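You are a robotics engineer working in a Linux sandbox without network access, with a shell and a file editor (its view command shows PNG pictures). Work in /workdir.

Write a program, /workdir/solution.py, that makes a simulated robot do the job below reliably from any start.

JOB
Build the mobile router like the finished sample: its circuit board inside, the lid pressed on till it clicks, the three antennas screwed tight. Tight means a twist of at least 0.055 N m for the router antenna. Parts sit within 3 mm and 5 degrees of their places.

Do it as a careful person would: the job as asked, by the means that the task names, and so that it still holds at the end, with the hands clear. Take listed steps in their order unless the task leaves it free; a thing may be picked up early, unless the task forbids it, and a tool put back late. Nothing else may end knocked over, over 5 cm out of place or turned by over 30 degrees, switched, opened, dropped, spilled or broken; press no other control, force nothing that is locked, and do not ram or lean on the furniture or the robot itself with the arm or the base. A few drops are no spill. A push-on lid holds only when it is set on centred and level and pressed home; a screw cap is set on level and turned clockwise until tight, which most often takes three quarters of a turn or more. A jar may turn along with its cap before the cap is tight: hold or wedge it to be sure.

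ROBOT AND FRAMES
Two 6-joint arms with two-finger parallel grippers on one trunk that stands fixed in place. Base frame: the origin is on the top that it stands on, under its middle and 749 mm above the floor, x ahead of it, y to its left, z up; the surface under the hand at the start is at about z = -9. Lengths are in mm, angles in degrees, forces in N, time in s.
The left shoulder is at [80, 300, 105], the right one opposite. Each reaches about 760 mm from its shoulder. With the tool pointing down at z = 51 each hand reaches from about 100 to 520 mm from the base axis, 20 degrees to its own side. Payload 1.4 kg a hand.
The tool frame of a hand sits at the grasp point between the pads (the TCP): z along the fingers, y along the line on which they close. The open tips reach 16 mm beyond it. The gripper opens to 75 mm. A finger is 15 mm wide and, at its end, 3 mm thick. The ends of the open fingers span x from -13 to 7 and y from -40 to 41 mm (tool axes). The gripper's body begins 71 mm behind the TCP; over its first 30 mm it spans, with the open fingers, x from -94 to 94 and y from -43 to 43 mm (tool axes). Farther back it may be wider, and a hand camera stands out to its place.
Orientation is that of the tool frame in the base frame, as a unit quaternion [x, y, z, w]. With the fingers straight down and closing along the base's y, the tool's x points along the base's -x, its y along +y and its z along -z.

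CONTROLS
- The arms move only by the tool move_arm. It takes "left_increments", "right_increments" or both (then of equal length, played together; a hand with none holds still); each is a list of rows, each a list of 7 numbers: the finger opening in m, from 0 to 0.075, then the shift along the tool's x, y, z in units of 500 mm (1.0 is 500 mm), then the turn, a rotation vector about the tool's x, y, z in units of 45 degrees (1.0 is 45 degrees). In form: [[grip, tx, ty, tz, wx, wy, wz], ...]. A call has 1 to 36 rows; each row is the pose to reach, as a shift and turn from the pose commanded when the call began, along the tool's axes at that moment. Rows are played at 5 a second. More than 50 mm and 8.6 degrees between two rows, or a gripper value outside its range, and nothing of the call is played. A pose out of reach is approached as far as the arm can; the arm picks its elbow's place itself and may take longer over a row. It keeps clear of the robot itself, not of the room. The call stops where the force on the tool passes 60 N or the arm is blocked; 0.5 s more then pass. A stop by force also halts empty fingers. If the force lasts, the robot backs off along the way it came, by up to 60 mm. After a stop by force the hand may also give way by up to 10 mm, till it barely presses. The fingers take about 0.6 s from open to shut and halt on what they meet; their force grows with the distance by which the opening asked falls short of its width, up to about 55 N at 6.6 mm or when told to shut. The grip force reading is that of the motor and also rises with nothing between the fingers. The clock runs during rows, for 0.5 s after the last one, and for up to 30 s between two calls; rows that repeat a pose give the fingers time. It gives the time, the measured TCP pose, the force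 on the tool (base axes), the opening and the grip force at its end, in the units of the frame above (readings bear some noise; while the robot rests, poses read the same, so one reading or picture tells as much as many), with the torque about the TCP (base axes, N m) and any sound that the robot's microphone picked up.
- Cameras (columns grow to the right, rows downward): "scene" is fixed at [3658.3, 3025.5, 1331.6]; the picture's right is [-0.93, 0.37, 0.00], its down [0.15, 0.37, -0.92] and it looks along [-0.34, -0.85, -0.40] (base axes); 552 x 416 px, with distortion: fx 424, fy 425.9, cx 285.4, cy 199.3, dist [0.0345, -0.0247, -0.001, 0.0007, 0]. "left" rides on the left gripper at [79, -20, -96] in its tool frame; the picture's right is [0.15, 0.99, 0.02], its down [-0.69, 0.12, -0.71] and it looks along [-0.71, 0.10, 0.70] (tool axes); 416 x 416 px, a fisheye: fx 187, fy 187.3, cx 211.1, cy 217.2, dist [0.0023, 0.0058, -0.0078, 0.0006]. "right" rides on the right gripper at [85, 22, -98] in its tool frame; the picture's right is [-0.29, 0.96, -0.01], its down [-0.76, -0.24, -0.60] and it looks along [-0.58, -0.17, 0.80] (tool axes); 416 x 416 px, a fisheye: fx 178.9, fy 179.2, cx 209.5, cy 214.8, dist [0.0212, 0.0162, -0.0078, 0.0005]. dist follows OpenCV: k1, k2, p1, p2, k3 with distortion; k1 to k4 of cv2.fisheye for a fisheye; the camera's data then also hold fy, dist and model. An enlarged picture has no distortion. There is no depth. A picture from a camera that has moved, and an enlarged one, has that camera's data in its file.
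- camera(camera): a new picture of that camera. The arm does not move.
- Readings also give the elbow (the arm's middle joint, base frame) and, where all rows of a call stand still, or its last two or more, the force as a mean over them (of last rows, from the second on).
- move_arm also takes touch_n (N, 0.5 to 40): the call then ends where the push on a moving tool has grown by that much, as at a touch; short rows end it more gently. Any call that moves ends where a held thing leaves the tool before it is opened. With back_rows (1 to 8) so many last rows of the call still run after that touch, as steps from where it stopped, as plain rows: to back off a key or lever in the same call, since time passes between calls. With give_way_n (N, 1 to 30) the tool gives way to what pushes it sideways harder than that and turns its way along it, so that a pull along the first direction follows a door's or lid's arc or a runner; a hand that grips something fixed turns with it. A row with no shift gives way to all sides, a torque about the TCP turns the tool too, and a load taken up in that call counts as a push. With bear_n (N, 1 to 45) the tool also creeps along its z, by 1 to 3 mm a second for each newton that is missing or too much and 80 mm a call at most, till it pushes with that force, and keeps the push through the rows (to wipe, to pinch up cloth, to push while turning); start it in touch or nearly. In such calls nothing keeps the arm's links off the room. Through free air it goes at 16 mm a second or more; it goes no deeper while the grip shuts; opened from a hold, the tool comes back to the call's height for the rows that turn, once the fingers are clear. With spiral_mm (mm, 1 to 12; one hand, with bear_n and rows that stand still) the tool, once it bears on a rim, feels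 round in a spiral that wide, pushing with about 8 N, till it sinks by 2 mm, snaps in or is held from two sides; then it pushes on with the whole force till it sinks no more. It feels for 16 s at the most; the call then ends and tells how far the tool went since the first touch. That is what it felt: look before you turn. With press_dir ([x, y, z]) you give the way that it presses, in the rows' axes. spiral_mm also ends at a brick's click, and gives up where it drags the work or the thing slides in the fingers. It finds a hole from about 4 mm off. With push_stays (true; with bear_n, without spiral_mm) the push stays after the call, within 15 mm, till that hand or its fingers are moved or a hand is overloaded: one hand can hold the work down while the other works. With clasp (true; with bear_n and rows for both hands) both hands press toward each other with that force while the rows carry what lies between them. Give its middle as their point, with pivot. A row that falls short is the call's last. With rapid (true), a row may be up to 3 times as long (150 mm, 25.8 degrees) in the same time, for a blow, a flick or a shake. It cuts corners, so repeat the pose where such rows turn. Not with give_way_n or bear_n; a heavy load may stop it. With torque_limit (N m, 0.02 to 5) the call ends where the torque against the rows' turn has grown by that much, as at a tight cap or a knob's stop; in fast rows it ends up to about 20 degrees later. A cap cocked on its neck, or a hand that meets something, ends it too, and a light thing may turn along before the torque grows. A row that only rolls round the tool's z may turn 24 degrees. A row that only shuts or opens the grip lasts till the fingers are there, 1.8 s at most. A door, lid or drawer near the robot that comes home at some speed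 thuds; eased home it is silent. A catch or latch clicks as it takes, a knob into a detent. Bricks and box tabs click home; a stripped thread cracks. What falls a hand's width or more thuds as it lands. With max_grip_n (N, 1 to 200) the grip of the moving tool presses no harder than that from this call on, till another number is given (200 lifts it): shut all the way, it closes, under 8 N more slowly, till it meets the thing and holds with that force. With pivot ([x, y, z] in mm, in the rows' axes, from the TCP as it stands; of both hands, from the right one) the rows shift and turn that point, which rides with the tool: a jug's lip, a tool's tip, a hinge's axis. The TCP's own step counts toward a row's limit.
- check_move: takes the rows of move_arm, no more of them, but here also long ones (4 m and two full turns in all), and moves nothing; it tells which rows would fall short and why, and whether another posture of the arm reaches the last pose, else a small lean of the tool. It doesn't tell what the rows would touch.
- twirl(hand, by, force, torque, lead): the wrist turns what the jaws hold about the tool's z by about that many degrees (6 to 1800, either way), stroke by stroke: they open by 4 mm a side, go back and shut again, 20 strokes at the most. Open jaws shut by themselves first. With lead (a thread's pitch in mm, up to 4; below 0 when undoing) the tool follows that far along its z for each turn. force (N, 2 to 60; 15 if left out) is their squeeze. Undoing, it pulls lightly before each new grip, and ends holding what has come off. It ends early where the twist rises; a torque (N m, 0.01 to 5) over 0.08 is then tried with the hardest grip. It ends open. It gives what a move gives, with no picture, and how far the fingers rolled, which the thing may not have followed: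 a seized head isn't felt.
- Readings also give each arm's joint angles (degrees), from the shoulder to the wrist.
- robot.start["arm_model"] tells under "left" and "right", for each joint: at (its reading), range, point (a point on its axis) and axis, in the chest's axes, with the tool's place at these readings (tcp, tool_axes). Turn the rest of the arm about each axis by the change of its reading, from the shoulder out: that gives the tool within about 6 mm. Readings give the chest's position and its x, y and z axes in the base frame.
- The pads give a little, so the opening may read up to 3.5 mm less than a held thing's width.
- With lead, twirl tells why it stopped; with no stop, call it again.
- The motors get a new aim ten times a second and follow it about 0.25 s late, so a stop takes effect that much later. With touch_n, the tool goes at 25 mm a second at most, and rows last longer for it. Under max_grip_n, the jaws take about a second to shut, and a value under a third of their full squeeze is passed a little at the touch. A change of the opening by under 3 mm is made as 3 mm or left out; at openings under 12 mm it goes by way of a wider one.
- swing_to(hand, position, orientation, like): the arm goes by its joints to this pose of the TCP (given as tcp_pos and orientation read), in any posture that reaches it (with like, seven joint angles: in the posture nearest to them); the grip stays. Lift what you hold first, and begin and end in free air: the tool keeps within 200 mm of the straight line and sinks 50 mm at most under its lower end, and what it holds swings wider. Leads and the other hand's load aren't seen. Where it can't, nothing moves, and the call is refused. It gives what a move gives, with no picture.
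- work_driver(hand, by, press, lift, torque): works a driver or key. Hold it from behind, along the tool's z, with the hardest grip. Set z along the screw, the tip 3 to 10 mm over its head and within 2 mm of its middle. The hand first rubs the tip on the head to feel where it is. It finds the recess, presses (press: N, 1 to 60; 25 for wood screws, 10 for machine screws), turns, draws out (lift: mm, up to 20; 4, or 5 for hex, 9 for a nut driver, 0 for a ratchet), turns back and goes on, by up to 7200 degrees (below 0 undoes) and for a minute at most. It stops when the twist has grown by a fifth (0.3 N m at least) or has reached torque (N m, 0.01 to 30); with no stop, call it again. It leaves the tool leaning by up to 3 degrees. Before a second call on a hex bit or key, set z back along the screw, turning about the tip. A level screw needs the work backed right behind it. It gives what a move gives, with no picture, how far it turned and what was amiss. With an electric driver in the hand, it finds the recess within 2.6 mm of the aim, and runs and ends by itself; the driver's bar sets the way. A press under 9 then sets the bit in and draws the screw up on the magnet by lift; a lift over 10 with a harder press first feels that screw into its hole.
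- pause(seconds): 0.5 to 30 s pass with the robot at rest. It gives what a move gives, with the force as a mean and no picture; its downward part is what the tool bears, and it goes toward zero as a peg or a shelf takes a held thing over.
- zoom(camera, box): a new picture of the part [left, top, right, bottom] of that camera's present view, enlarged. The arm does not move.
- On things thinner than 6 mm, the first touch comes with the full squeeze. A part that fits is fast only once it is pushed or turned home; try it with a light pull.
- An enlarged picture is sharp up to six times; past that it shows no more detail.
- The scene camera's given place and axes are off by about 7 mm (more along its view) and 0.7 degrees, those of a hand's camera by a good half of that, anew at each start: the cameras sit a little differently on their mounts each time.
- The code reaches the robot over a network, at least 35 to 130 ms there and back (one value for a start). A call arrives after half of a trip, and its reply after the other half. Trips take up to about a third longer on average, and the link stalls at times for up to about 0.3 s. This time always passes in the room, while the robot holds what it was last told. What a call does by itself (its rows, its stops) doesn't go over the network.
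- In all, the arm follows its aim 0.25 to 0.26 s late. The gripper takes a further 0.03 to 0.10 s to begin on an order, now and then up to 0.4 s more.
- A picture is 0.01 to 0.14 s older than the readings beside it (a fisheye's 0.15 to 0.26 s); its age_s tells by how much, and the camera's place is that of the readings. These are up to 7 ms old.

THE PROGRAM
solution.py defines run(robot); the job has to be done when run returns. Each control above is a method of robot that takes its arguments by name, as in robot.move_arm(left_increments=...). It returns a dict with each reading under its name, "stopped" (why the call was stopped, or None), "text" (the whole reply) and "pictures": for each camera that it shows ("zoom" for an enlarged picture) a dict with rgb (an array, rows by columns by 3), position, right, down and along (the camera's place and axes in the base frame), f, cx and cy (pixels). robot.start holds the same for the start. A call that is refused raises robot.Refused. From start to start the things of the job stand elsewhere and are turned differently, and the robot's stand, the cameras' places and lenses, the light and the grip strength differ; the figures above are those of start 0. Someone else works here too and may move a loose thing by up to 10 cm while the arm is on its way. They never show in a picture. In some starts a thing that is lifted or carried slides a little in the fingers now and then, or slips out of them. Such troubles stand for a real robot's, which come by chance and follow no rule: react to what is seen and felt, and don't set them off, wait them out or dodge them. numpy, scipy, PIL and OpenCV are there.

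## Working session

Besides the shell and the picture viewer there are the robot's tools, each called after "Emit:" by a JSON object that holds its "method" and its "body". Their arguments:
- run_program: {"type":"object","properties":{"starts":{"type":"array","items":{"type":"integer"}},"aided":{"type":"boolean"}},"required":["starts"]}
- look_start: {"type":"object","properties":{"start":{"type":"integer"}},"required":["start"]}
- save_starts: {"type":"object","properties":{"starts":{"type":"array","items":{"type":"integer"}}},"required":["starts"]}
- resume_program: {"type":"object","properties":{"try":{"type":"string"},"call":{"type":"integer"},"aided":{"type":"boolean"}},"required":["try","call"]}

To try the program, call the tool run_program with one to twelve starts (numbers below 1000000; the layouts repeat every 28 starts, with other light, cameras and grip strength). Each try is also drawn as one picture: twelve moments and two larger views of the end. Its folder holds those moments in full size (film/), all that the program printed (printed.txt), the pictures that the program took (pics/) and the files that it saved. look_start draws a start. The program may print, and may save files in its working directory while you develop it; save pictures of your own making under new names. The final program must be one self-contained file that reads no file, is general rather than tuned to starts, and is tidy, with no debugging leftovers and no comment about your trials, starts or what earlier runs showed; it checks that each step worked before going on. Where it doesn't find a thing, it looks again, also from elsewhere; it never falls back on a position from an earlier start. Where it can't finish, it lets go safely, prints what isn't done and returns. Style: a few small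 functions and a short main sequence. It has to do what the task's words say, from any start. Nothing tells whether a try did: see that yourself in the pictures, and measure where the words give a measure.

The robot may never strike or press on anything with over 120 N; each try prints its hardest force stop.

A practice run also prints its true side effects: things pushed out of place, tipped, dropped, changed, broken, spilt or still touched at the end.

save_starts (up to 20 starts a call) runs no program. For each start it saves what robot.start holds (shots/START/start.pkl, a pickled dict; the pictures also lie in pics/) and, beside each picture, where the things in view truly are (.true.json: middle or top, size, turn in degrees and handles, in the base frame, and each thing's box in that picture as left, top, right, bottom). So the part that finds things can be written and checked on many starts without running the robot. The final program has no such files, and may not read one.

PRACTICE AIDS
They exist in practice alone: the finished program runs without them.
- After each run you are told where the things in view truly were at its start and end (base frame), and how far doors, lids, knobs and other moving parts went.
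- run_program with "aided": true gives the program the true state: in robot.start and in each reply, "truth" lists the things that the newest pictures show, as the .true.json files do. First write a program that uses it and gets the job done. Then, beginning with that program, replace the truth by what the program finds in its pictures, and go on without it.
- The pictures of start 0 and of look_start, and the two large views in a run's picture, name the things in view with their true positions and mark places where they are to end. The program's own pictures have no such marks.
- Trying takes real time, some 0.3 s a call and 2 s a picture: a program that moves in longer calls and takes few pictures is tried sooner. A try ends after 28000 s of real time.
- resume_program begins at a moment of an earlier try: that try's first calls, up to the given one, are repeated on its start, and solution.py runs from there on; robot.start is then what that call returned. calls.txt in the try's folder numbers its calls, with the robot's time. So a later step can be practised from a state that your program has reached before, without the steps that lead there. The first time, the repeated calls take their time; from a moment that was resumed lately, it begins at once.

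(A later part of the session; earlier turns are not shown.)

View /workdir/v/all_left0.jpg

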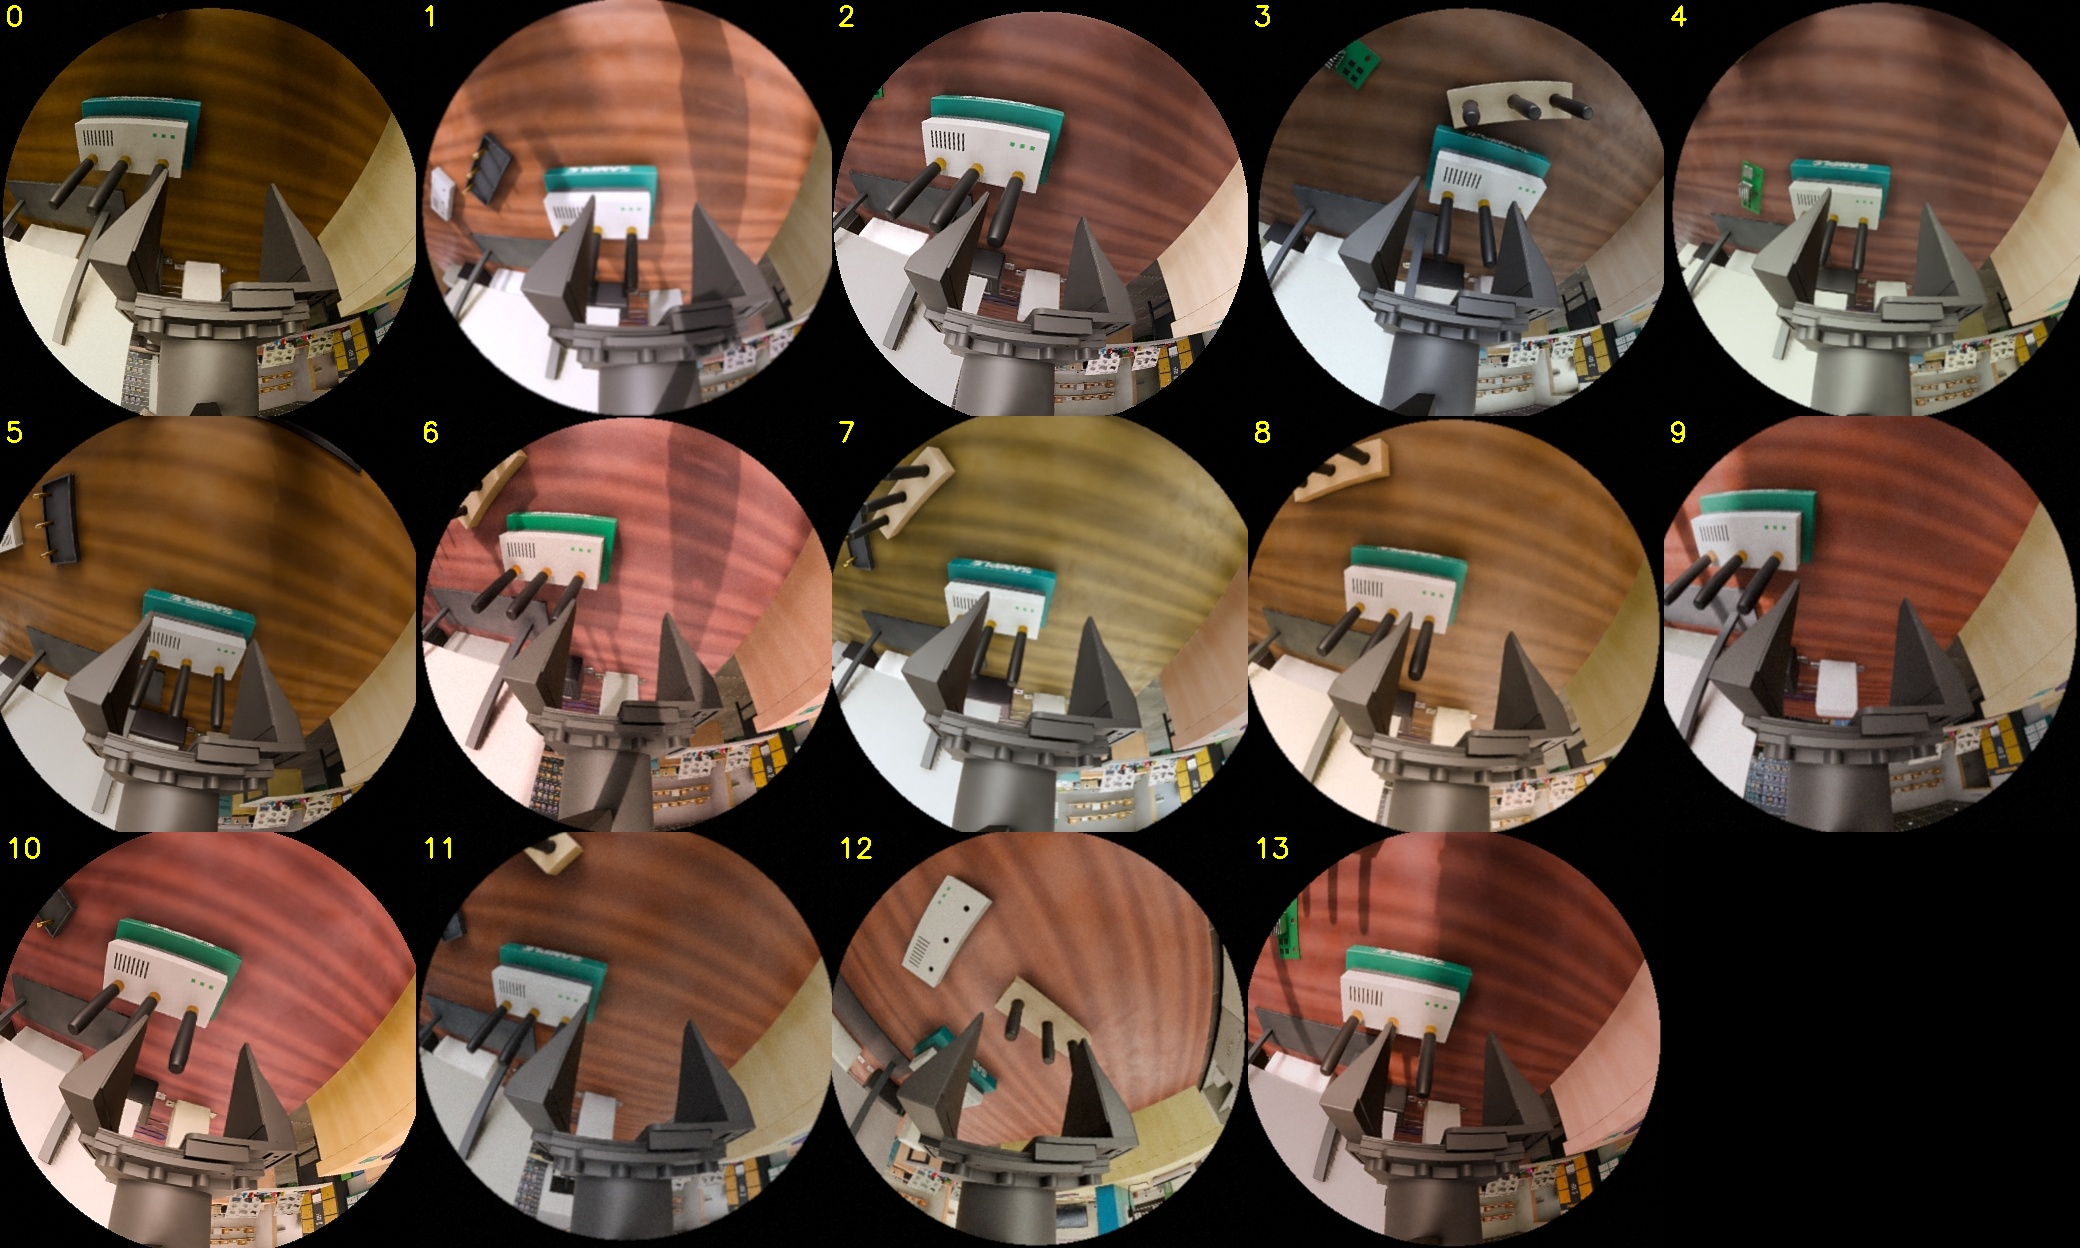

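View /workdir/v/all_right0.jpg

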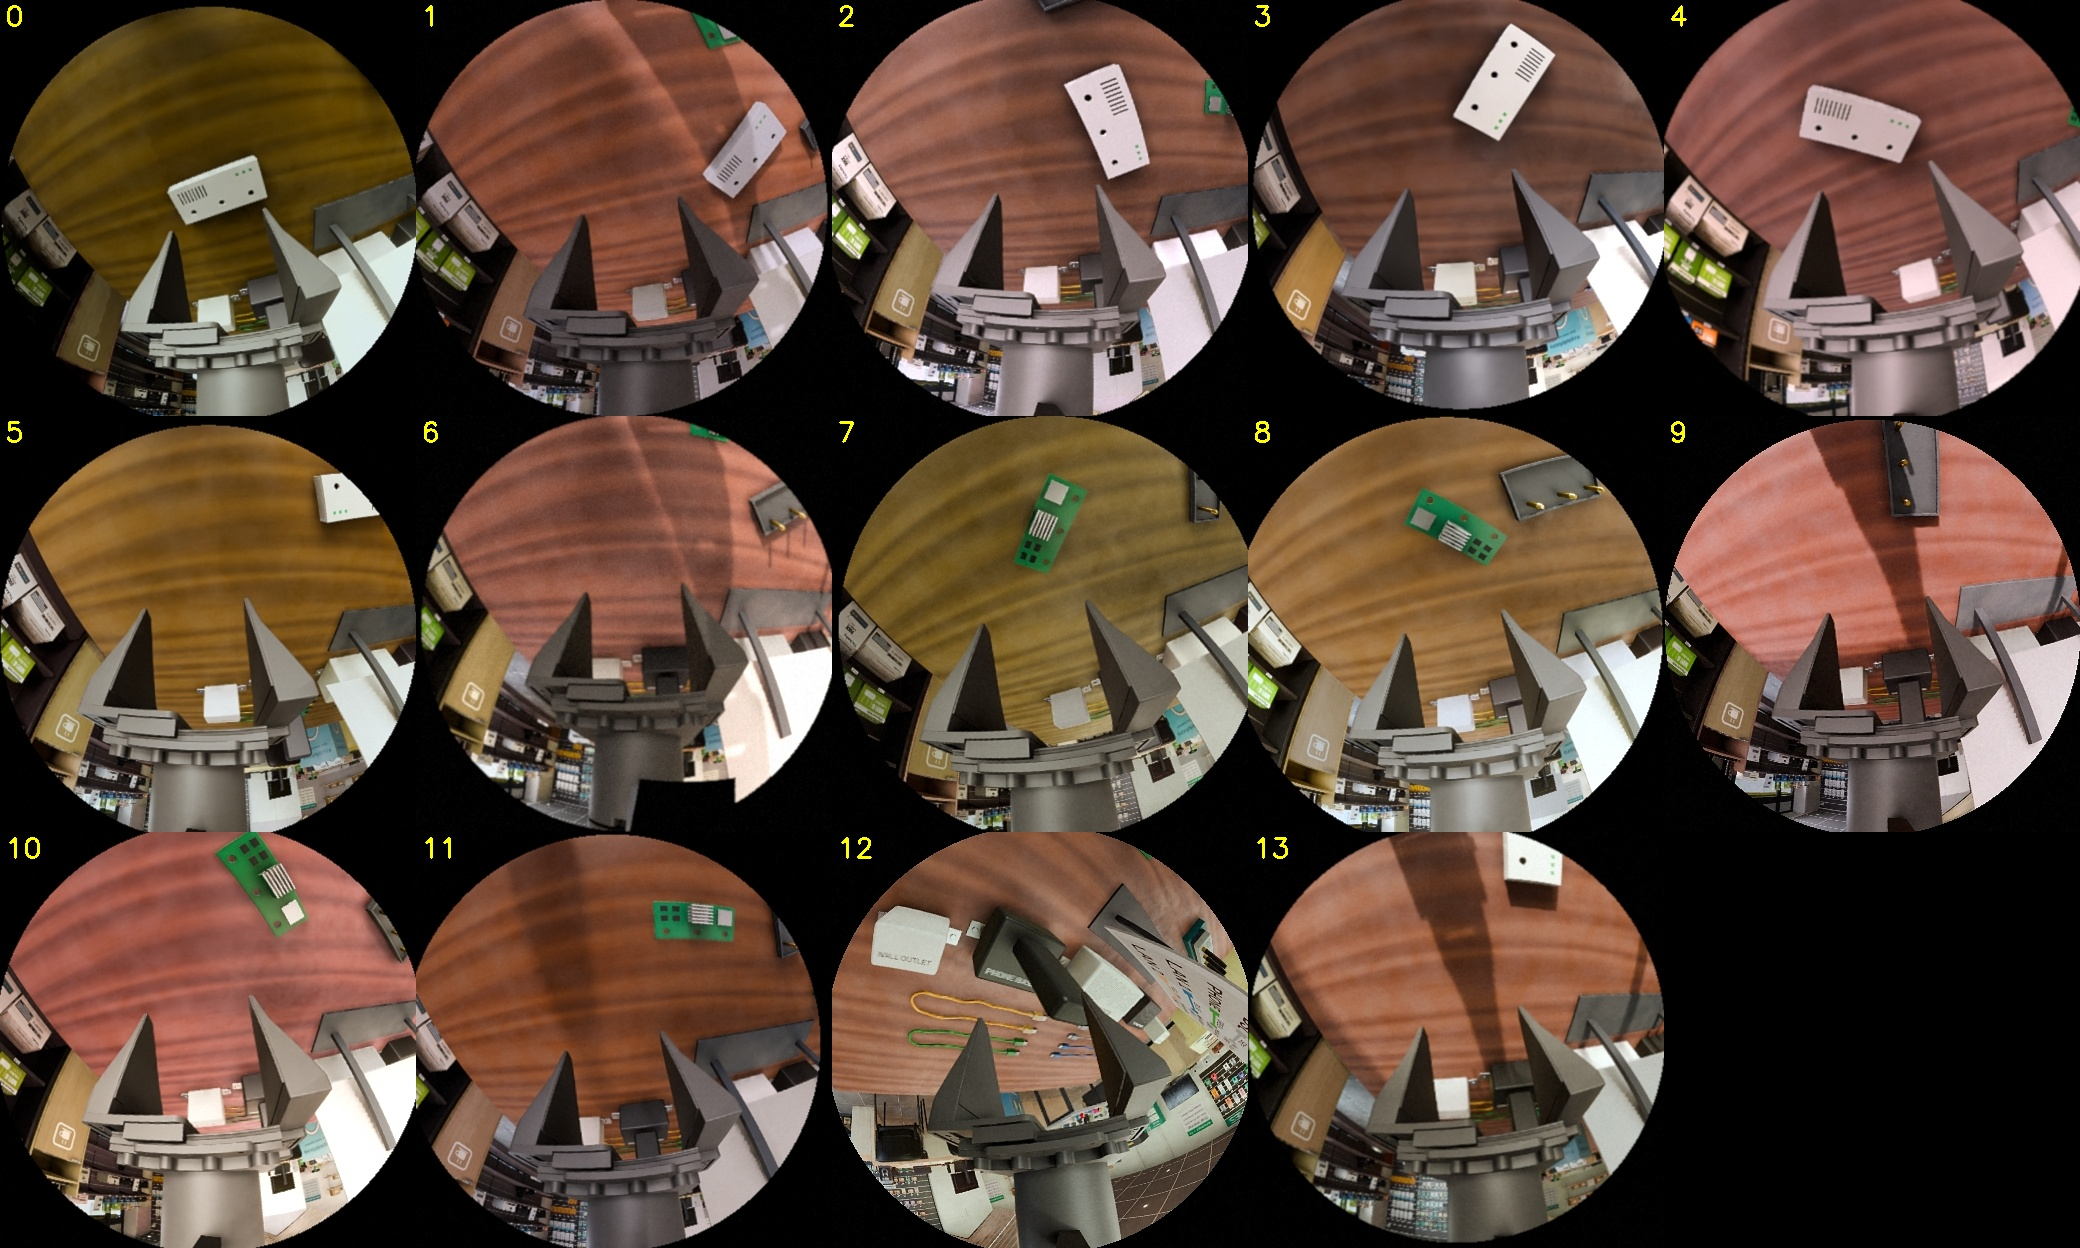

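View /workdir/shots/16/pics/000_scene.png

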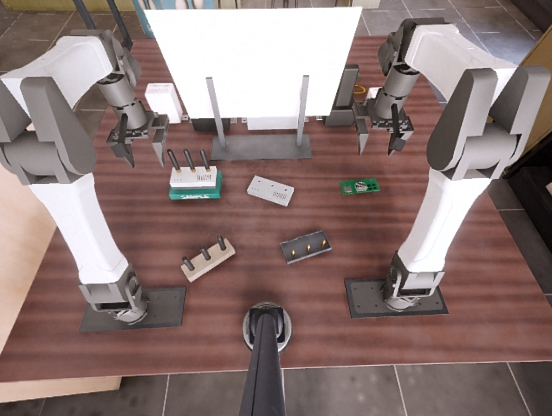

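View /workdir/v/t.jpg

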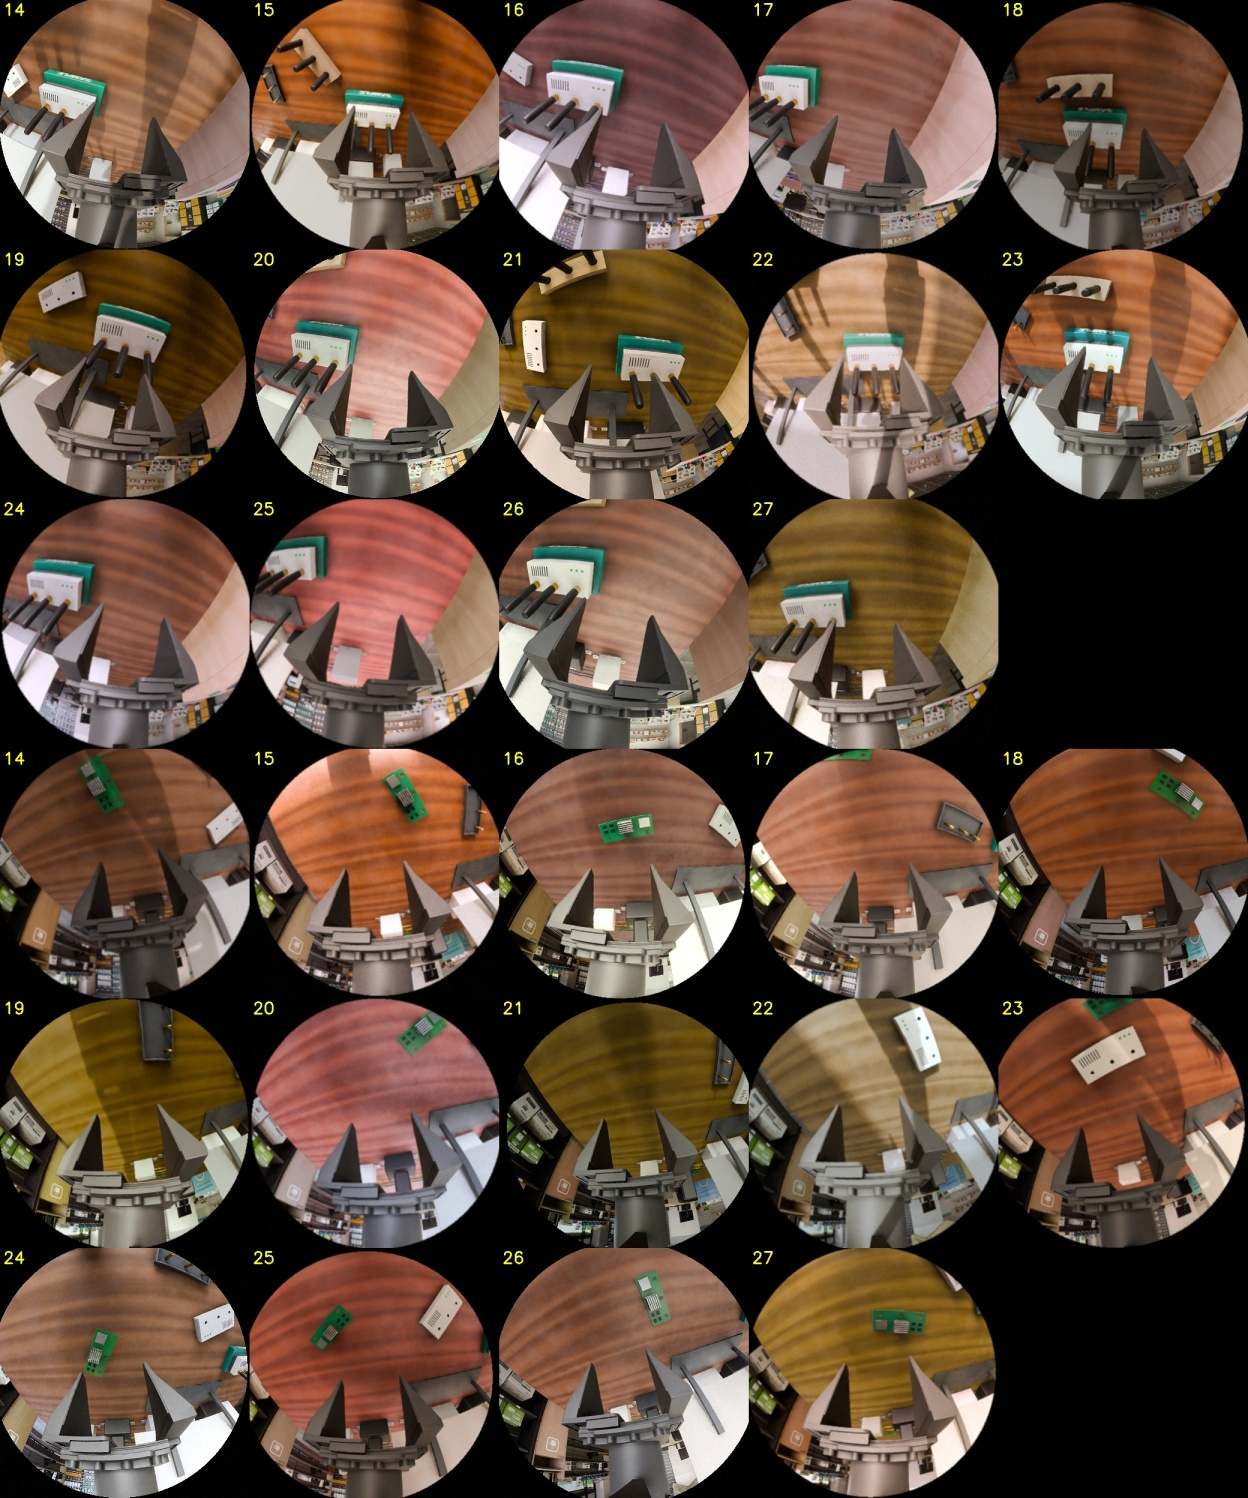

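```bash
cd /workdir; mkdir -p dev; cat > dev/base0.py <<'E'
import numpy as np, cv2, pickle, time
from scipy.spatial.transform import Rotation as Rot
def T_(R,p):
    T=np.eye(4);T[:3,:3]=R;T[:3,3]=p;return T
def inv(T):
    return T_(T[:3,:3].T,-T[:3,:3].T@T[:3,3])
def rz(a): return Rot.from_euler('z',a,degrees=True).as_matrix()
def ry(a): return Rot.from_euler('y',a,degrees=True).as_matrix()
DOWN=np.diag([-1.,1,-1])
def down(p,yaw=0,pitch=0): return T_(rz(yaw)@ry(pitch)@DOWN,p)
LOG=[]
class Arm:
    def __init__(s,robot,h):
        s.r=robot;s.h=h;s.last=robot.start;s.cmd=s.pose();s.grip=75
    def pose(s):
        return T_(Rot.from_quat(s.last[s.h+'_orientation']).as_matrix(),s.last[s.h+'_tcp_pos'])
    def rows(s,T,step=30,ang=8):
        D=inv(s.cmd)@T;w=Rot.from_matrix(D[:3,:3]).as_rotvec(degrees=True);t=D[:3,3]
        n=int(max(1,np.ceil(np.linalg.norm(t)/step),np.ceil(np.linalg.norm(w)/ang)))
        return [[s.grip/1000,*(t*i/n/500),*(w*i/n/45)] for i in range(1,n+1)]
    def move(s,T,step=30,hold=0,**k):
        rows=s.rows(T,step);rows+=[rows[-1]]*hold
        s.last=s.r.move_arm(**{s.h+'_increments':[list(map(float,r)) for r in rows]},**k);s.cmd=T.copy()
        LOG.append(('move',s.h,T.copy(),s.last));return s.last
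    def swing(s,T):
        s.last=s.r.swing_to(hand=s.h,position=T[:3,3].tolist(),orientation=Rot.from_matrix(T[:3,:3]).as_quat().tolist());s.cmd=T.copy()
        LOG.append(('swing',s.h,T.copy(),s.last));return s.last
    def cam(s):
        s.last=s.r.camera(camera=s.h);LOG.append(('cam',s.h,None,s.last));return s.last['pictures'][s.h]
    def zoom(s,box):
        r=s.r.zoom(camera=s.h,box=[int(b) for b in box]);LOG.append(('zoom',s.h,box,r));return r['pictures']['zoom']
def proj(p,X):
    v=np.array([p['right'],p['down'],p['along']])@(np.asarray(X,float)-p['position'])
    r=np.hypot(v[0],v[1]);th=np.arctan2(r,v[2]);k=p['dist'];td=th*(1+k[0]*th**2+k[1]*th**4+k[2]*th**6+k[3]*th**8)
    return np.array([p['cx']+p['f']*td*v[0]/r,p['cy']+p['fy']*td*v[1]/r])
def dump(): pickle.dump(LOG,open('log.pkl','wb'))
E
cat > dev/e1.py <<'E'
def run(robot):
    L,R=Arm(robot,'left'),Arm(robot,'right')
    print(robot.start['truth'])
    print([a for a in dir(robot) if not a.startswith('_')])
    tr={t['name']:t for t in robot.start['truth']} if isinstance(robot.start['truth'],list) else {t['name']:t for t in robot.start['truth']['things']}
    try:
        first=True
        for A,n in ((R,'router circuit board'),(R,'router lid'),(R,'router bottom shell'),(L,'antenna holder')):
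            c=np.array(tr[n]['centre']);b=np.array([60,300 if A is L else -300])
            az=np.degrees(np.arctan2(c[1]-b[1],c[0]-b[0]))
            if A is L: R.move(down([250,-300,150]))
            for dy,z,fw in ((0,110,40),(50,75,10)):
                if A is L: z+=40
                p=c+rz(az+dy)@[fw,0,0];p[2]=z
                if dy==0: A.move(down([p[0],p[1],max(z,125)],az))
                r=A.move(down(p,az+dy))
                if first: print(r['text'],r.keys(),r['pictures'].keys())
                print(n,'cmd',p.round(1),r[A.h+'_tcp_pos'],r['stopped'])
                pic=A.cam()
                u=proj(pic,c)
                for w in (100,45):
                    u=np.clip(u,w,416-w)
                    z_=A.zoom([u[0]-w,u[1]-w,u[0]+w,u[1]+w])
                    if first: print(LOG[-1][3]['text'],LOG[-1][3].keys(),{k:(v if k!='rgb' else v.shape) for k,v in z_.items()})
                first=False
    finally: dump()
E
cat dev/base0.py dev/e1.py > solution.py
```

```text
(no output)
```

Emit:
{"method": "run_program", "body": {"starts": [16], "aided": true}}

```text
start 16: the program ran to its end; ended at 24 s after 37 calls; force stops 0; side effects: none; picture: runs/004_start16/film.png
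truly, at the start (base frame, mm): router bottom shell middle [194.0, -105.0, 15.0], turned 107.0 degrees; router circuit board middle [382.0, -285.0, 4.0], turned -85.0 degrees; router lid middle [373.0, -23.0, 5.0], turned -114.0 degrees; router antenna middle [142.0, 175.0, 40.0], turned 134.0 degrees; router antenna middle [167.0, 138.0, 40.0], turned 34.0 degrees; router antenna middle [191.0, 102.0, 40.0], turned 61.0 degrees; antenna holder middle [167.0, 138.0, 8.0], turned -56.0 degrees
truly, at the end (base frame, mm): router bottom shell middle [194.0, -105.0, 15.0], turned 107.0 degrees; router circuit board middle [452.0, -236.0, 4.0], turned -86.0 degrees; router lid middle [373.0, -23.0, 5.0], turned -114.0 degrees; router antenna middle [142.0, 175.0, 40.0], turned 134.0 degrees; router antenna middle [167.0, 138.0, 40.0], turned 34.0 degrees; router antenna middle [191.0, 102.0, 40.0], turned 61.0 degrees; antenna holder middle [167.0, 138.0, 8.0], turned -56.0 degrees
002]
left_force: [-0.3, -0.3, -0.1]
left_ft_torque: [0.01, 0.02, -0.03]
left_width: 74.9
left_finger_force: 0.0
left_joint angles: [0.7, 24.8, 0.0, 77.5, 77.9, 89.2, 0.7]
left_elbow: [191.0, 298.1, 345.0]
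right_tcp_pos: [420.0, -283.5, 118.8]
right_orientation: [-0.015, 1.0, 0.004, 0.003]
right_force: [-0.8, -0.3, 1.6]
right_ft_torque: [0.01, 0.06, -0.01]
right_width: 74.9
right_finger_force: 0.0
right_joint angles: [2.3, 30.0, 0.0, 68.0, 81.7, 89.5, 0.6]
right_elbow: [211.9, -294.0, 334.0]
right joints allow a turn about the tool's z of: [120.0, -120.0]
chest position: [0.1, 0.1, 105.1]
chest axes: [[1.0, 0.0, 0.0], [0.0, 1.0, 0.0], [0.0, 0.0, 1.0]]
head pan, tilt: [-2.8, 60.1] dict_keys(['stopped', 'text', 'time', 'left_tcp_pos', 'left_orientation', 'left_force', 'left_ft_torque', 'left_width', 'left_finger_force', 'left_joint angles', 'left_elbow', 'right_tcp_pos', 'right_orientation', 'right_force', 'right_ft_torque', 'right_width', 'right_finger_force', 'right_joint angles', 'right_elbow', "right joints allow a turn about the tool's z of", 'chest position', 'chest axes', 'head pan, tilt', 'truth', 'pictures']) dict_keys([])
router circuit board cmd [ 422.  -283.1  110. ] [420.0, -283.5, 118.8] None
0.54 times; it has an f, cx and cy of its own dict_keys(['stopped', 'text', '0.54 times; it has an f, cx and cy of its own', 'truth', 'pictures']) {'position': array([ 340.1, -272.3,  210.7]), 'right': array([ 0.1101,  0.991 , -0.0763]), 'down': array([ 0.7694, -0.0363,  0.6377]), 'along': array([ 0.6293, -0.1289, -0.7665]), 'f': 97.0, 'cx': 207.8, 'cy': 207.8, 'age_s': 0.178, 'rgb': (416, 416, 3)}
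3.35 times; it has an f, cx and cy of its own dict_keys(['stopped', 'text', '3.35 times; it has an f, cx and cy of its own', 'truth', 'pictures']) {'position': array([ 340.4, -272.3,  210.5]), 'right': array([ 0.1103,  0.991 , -0.076 ]), 'down': array([ 0.7681, -0.0364,  0.6393]), 'along': array([ 0.6309, -0.1289, -0.7652]), 'f': 603.9, 'cx': 178.9, 'cy': 562.7, 'age_s': 0.201, 'rgb': (416, 416, 3)}
router circuit board cmd [ 388.1 -277.    75. ] [385.3, -277.2, 71.1] None
router lid cmd [403.    3.5 110. ] [394.4, -78.6, 105.2] None
router lid cmd [372.7 -13.   75. ] [364.2, -99.4, 54.9] None
router bottom shell cmd [216.7 -72.  110. ] [213.4, -165.7, 97.0] None
router bottom shell cmd [191.3 -95.4  75. ] [189.5, -188.8, 62.0] None
antenna holder cmd [189.  104.6 150. ] [188.6, 104.5, 143.8] None
antenna holder cmd [176.9 136.9 115. ] [175.2, 136.9, 116.6] None
```

```bash
cd /workdir/runs/004_start16; ls . pics | head -70; cat calls.txt | cut -c1-200; head -c 1500 printed.txt; python3 -c "
import pickle
L=pickle.load(open('log.pkl','rb'))
std=set(L[0][3].keys())
for k,h,T,r in L:
    if k=='move':
        print(h,T[:3,3].round(),r[h+'_tcp_pos'],r[h+'_joint angles'],[l for l in r['text'].split('\n') if l.split(':')[0] not in std])
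print(L[3][3]['text']);print(L[3][2]);print(L[4][3]['text'],L[4][2]); print(L[2][3].keys(), L[2][3]['text'])
"
```

```text
.:
calls.txt
film
film.png
log.pkl
pics
printed.txt
solution.py

pics:
000_left.json
000_left.png
000_right.json
000_right.png
000_scene.json
000_scene.png
003_right.json
003_right.png
004_zoom.json
004_zoom.png
005_zoom.json
005_zoom.png
007_right.json
007_right.png
008_zoom.json
008_zoom.png
009_zoom.json
009_zoom.png
013_right.json
013_right.png
014_zoom.json
014_zoom.png
015_zoom.json
015_zoom.png
017_right.json
017_right.png
018_zoom.json
018_zoom.png
019_zoom.json
019_zoom.png
023_right.json
023_right.png
024_zoom.json
024_zoom.png
025_zoom.json
025_zoom.png
027_right.json
027_right.png
028_zoom.json
028_zoom.png
029_zoom.json
029_zoom.png
034_left.json
034_left.png
035_zoom.json
035_zoom.png
036_zoom.json
036_zoom.png
039_left.json
039_left.png
040_zoom.json
040_zoom.png
041_zoom.json
041_zoom.png
1 0.8 s move_arm
2 1.6 s move_arm
3 1.6 s camera
4 1.7 s zoom
5 1.8 s zoom
6 3.8 s move_arm
7 3.9 s camera
8 4.0 s zoom
9 4.1 s zoom
10 6.3 s move_arm
11 7.1 s move_arm
12 7.2 s camera
13 7.2 s zoom
14 7.3 s zoom
15 9.3 s move_arm
16 9.4 s camera
17 9.5 s zoom
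18 9.6 s zoom
19 11.4 s move_arm
20 12.2 s move_arm
21 12.3 s camera
22 12.3 s zoom
23 12.4 s zoom
24 14.4 s move_arm
25 14.5 s camera
26 14.6 s zoom
27 14.7 s zoom
28 18.1 s move_arm
29 20.7 s move_arm
30 21.5 s move_arm
31 21.6 s camera
32 21.6 s zoom
33 21.7 s zoom
34 23.7 s move_arm
35 23.8 s camera
36 23.9 s zoom
37 24.0 s zoom
[{'name': 'router bottom shell', 'centre': [194.0, -105.0, 15.0], 'size': [121.0, 57.0, 38.0], 'yaw': 107.0, 'tilt': 0, 'foot_top_z': [-4.0, 34.0]}, {'name': 'router circuit board', 'centre': [382.0, -285.0, 4.0], 'size': [109.0, 45.0, 17.0], 'yaw': -85.0, 'tilt': 0, 'foot_top_z': [-4.0, 13.0]}, {'name': 'router lid', 'centre': [373.0, -23.0, 5.0], 'size': [121.0, 57.0, 18.0], 'yaw': -114.0, 'tilt': 0, 'foot_top_z': [-4.0, 14.0]}, {'name': 'router antenna', 'centre': [142.0, 175.0, 40.0], 'size': [14.0, 14.0, 80.0], 'yaw': 134.0, 'tilt': 0, 'foot_top_z': [0.0, 80.0]}, {'name': 'router antenna', 'centre': [167.0, 138.0, 40.0], 'size': [14.0, 14.0, 80.0], 'yaw': 34.0, 'tilt': 0, 'foot_top_z': [0.0, 80.0]}, {'name': 'router antenna', 'centre': [191.0, 102.0, 40.0], 'size': [14.0, 14.0, 80.0], 'yaw': 61.0, 'tilt': 0, 'foot_top_z': [0.0, 80.0]}, {'name': 'antenna holder', 'centre': [167.0, 138.0, 8.0], 'size': [127.0, 39.0, 23.0], 'yaw': -56.0, 'tilt': 0, 'foot_top_z': [-4.0, 19.0]}]
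['Refused', 'start']
time: 1.6
left_tcp_pos: [398.0, 293.1, 110.8]
left_orientation: [-0.001, 1.0, -0.007, -0.002]
left_force: [-0.3, -0.3, -0.1]
left_ft_torque: [0.01, 0.02, -0.03]
left_width: 74.9
left_finger_force: 0.0
left_joint angles: [0.7, 24.8, 0.0, 77.5, 77.9, 89.2, 0.7]
left_elbow: [191.0, 298.1, 345.0]
right_tcp_pos: [420.0, -283.5, 118.8]
right_orientation: [-0.015, 1.0, 0.004, 0.003]
right_force: [-0.8, -0.3, 1.6]
right_ft_torque: [0.01, 0.06, -0.01]
right_width: 74.9
right_finger_force: right [ 422. -283.  125.] [421.7, -284.3, 127.2] [2.2, 29.8, 0.0, 66.2, 82.9, 89.5, 0.7] []
right [ 422. -283.  110.] [420.0, -283.5, 118.8] [2.3, 30.0, 0.0, 68.0, 81.7, 89.5, 0.6] []
right [ 388. -277.   75.] [385.3, -277.2, 71.1] [8.8, 21.7, 0.0, 91.2, 69.0, 89.5, -41.1] []
right [403.   4. 125.] [397.9, -76.9, 114.8] [34.4, 41.4, 0.0, 50.3, 86.8, 89.4, -11.1] ['right hand out of reach, approached as far as the arm can: row 8 (row 8: joint 4 at its end (1 is at the shoulder); short by 26.0 mm and 1.0 degrees)']
right [403.   4. 110.] [394.4, -78.6, 105.2] [34.4, 41.1, 0.0, 53.1, 85.3, 89.4, -10.7] []
right [373. -13.  75.] [364.2, -99.4, 54.9] [38.7, 29.1, 0.0, 84.1, 68.7, 89.6, -53.0] []
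right [217. -72. 125.] [223.3, -158.6, 110.6] [43.9, -4.1, 0.0, 111.6, 71.3, 89.6, -17.1] []
right [217. -72. 110.] [213.4, -165.7, 97.0] [44.0, -4.2, 0.0, 115.2, 70.2, 89.5, -15.0] []
right [191. -95.  75.] [189.5, -188.8, 62.0] [52.3, -15.3, 0.0, 132.2, 63.7, 89.6, -53.6] []
right [ 250. -300.  150.] [260.9, -390.9, 132.0] [-19.3, -3.5, 0.0, 106.3, 76.3, 90.3, -24.6] []
left [189. 105. 150.] [190.4, 104.6, 143.7] [56.0, 2.1, 0.0, 98.3, 80.2, 89.3, -0.9] ["left joints allow a turn about the tool's z of: [120.0, -120.0]"]
left [189. 105. 150.] [188.6, 104.5, 143.8] [56.3, 2.1, 0.0, 98.3, 80.4, 89.4, -0.6] ['left_mean force: [-0.31, 1.56, -2.15]', 'right_mean force: [-2.79, 2.0, -2.18]', "left joints allow a turn about the tool's z of: [120.0, -120.0]"]
left [177. 137. 115.] [175.2, 136.9, 116.6] [46.7, -7.7, 0.0, 113.9, 74.7, 89.6, 37.4] ["left joints allow a turn about the tool's z of: [170.0, -80.0]"]
0.54 times; it has an f, cx and cy of its own
[np.float64(108.63625033907513), np.float64(19.806077776106335), np.float64(308.6362503390751), np.float64(219.80607777610635)]
3.35 times; it has an f, cx and cy of its own [np.float64(163.63625033907513), np.float64(74.80607777610633), np.float64(253.63625033907513), np.float64(164.80607777610635)]
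dict_keys(['stopped', 'text', 'taken', 'truth', 'pictures']) taken
```

View /workdir/runs/004_start16/film.png

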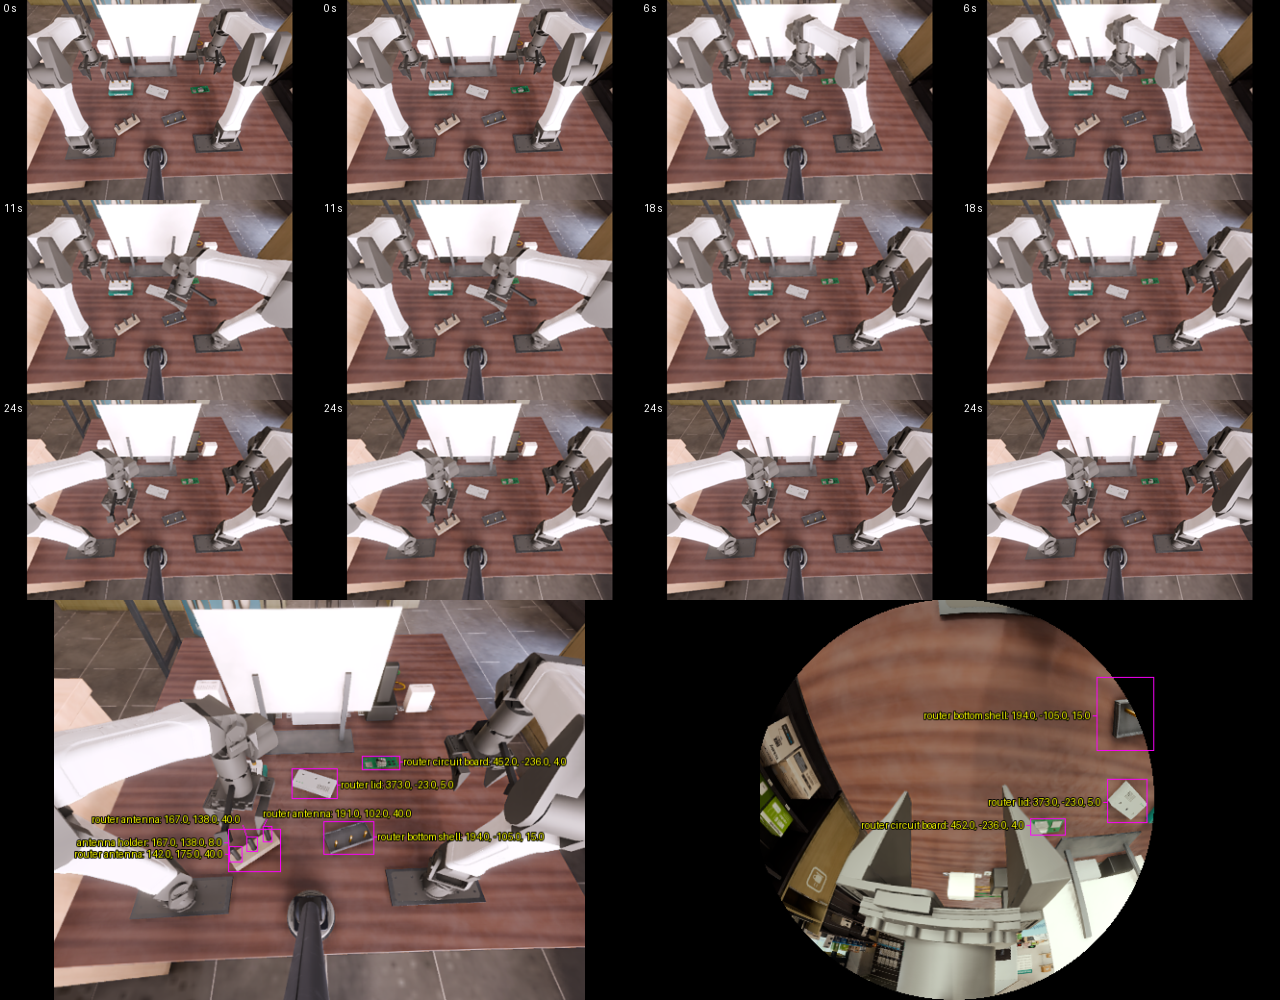

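```bash
cd /workdir; cat > tools/mont.py <<'E'
import sys,cv2,numpy as np,os
# mont.py out cols scale files...
out,cols,sc=sys.argv[1],int(sys.argv[2]),float(sys.argv[3]);ims=[]
for f in sys.argv[4:]:
    im=cv2.imread(f);im=cv2.resize(im,(int(416*sc),int(416*sc)),interpolation=cv2.INTER_AREA if sc<1 else cv2.INTER_CUBIC)
    cv2.putText(im,os.path.basename(f)[:-4],(3,14),0,0.45,(0,255,255),1);ims.append(im)
while len(ims)%cols: ims.append(ims[0]*0)
cv2.imwrite(out,np.vstack([np.hstack(ims[i:i+cols]) for i in range(0,len(ims),cols)]),[cv2.IMWRITE_JPEG_QUALITY,92])
E
cd runs/004_start16/pics; python3 /workdir/tools/mont.py /workdir/v/t.jpg 4 1 003*png 005*png 007*png 009*png 017*png 019*png 027*png 029*png 034*png 036*png 039*png 041*png
```

```text
(no output)
```

View /workdir/v/t.jpg

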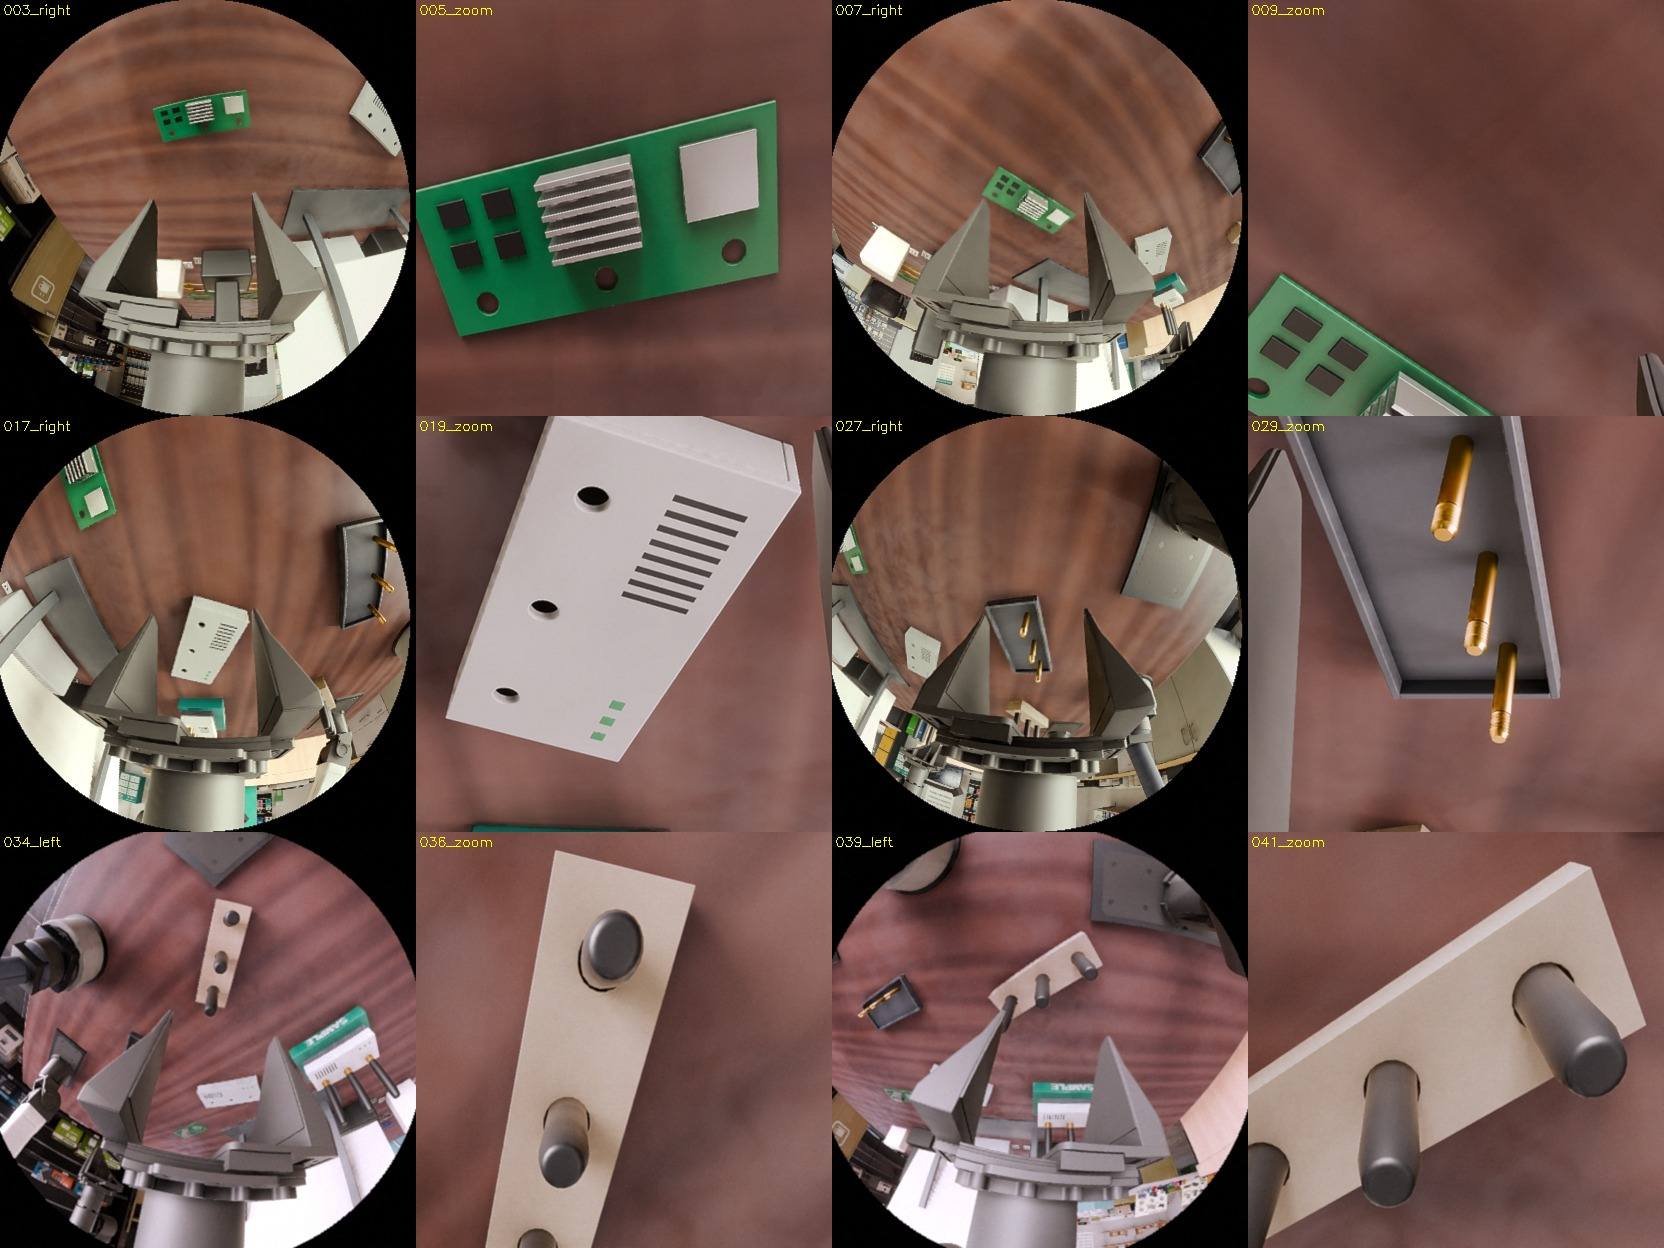

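```bash
cd /workdir; cat > dev/e2.py <<'E'
def run(robot):
    L,R=Arm(robot,'left'),Arm(robot,'right')
    try:
        T0=down([260,-60,90],20)
        R.swing(down([260,-60,120],20))
        R.move(T0)
        def rep(tag):
            P=R.pose();print(tag,'cmd',(R.cmd[:3,3]-T0[:3,3]).round(1),'got',(P[:3,3]-T0[:3,3]).round(1),Rot.from_matrix(P[:3,:3]@T0[:3,:3].T).as_rotvec(degrees=True).round(1),R.last['right_joint angles'],R.last['right_force'])
        rep('start')
        for i in range(3):
            R.last=robot.pause(seconds=1);rep('pause')
        for ax in range(3):
            for d in (1,2,3,4,6,8,7,6,5,4,3,2,0):
                T=T0.copy();T[ax,3]+=d;R.move(T);rep('xyz'[ax])
        for i in range(2):
            R.last=robot.pause(seconds=3);rep('pause')
    finally: dump()
E
cat dev/base0.py dev/e2.py > solution.py
```

```text
(no output)
```

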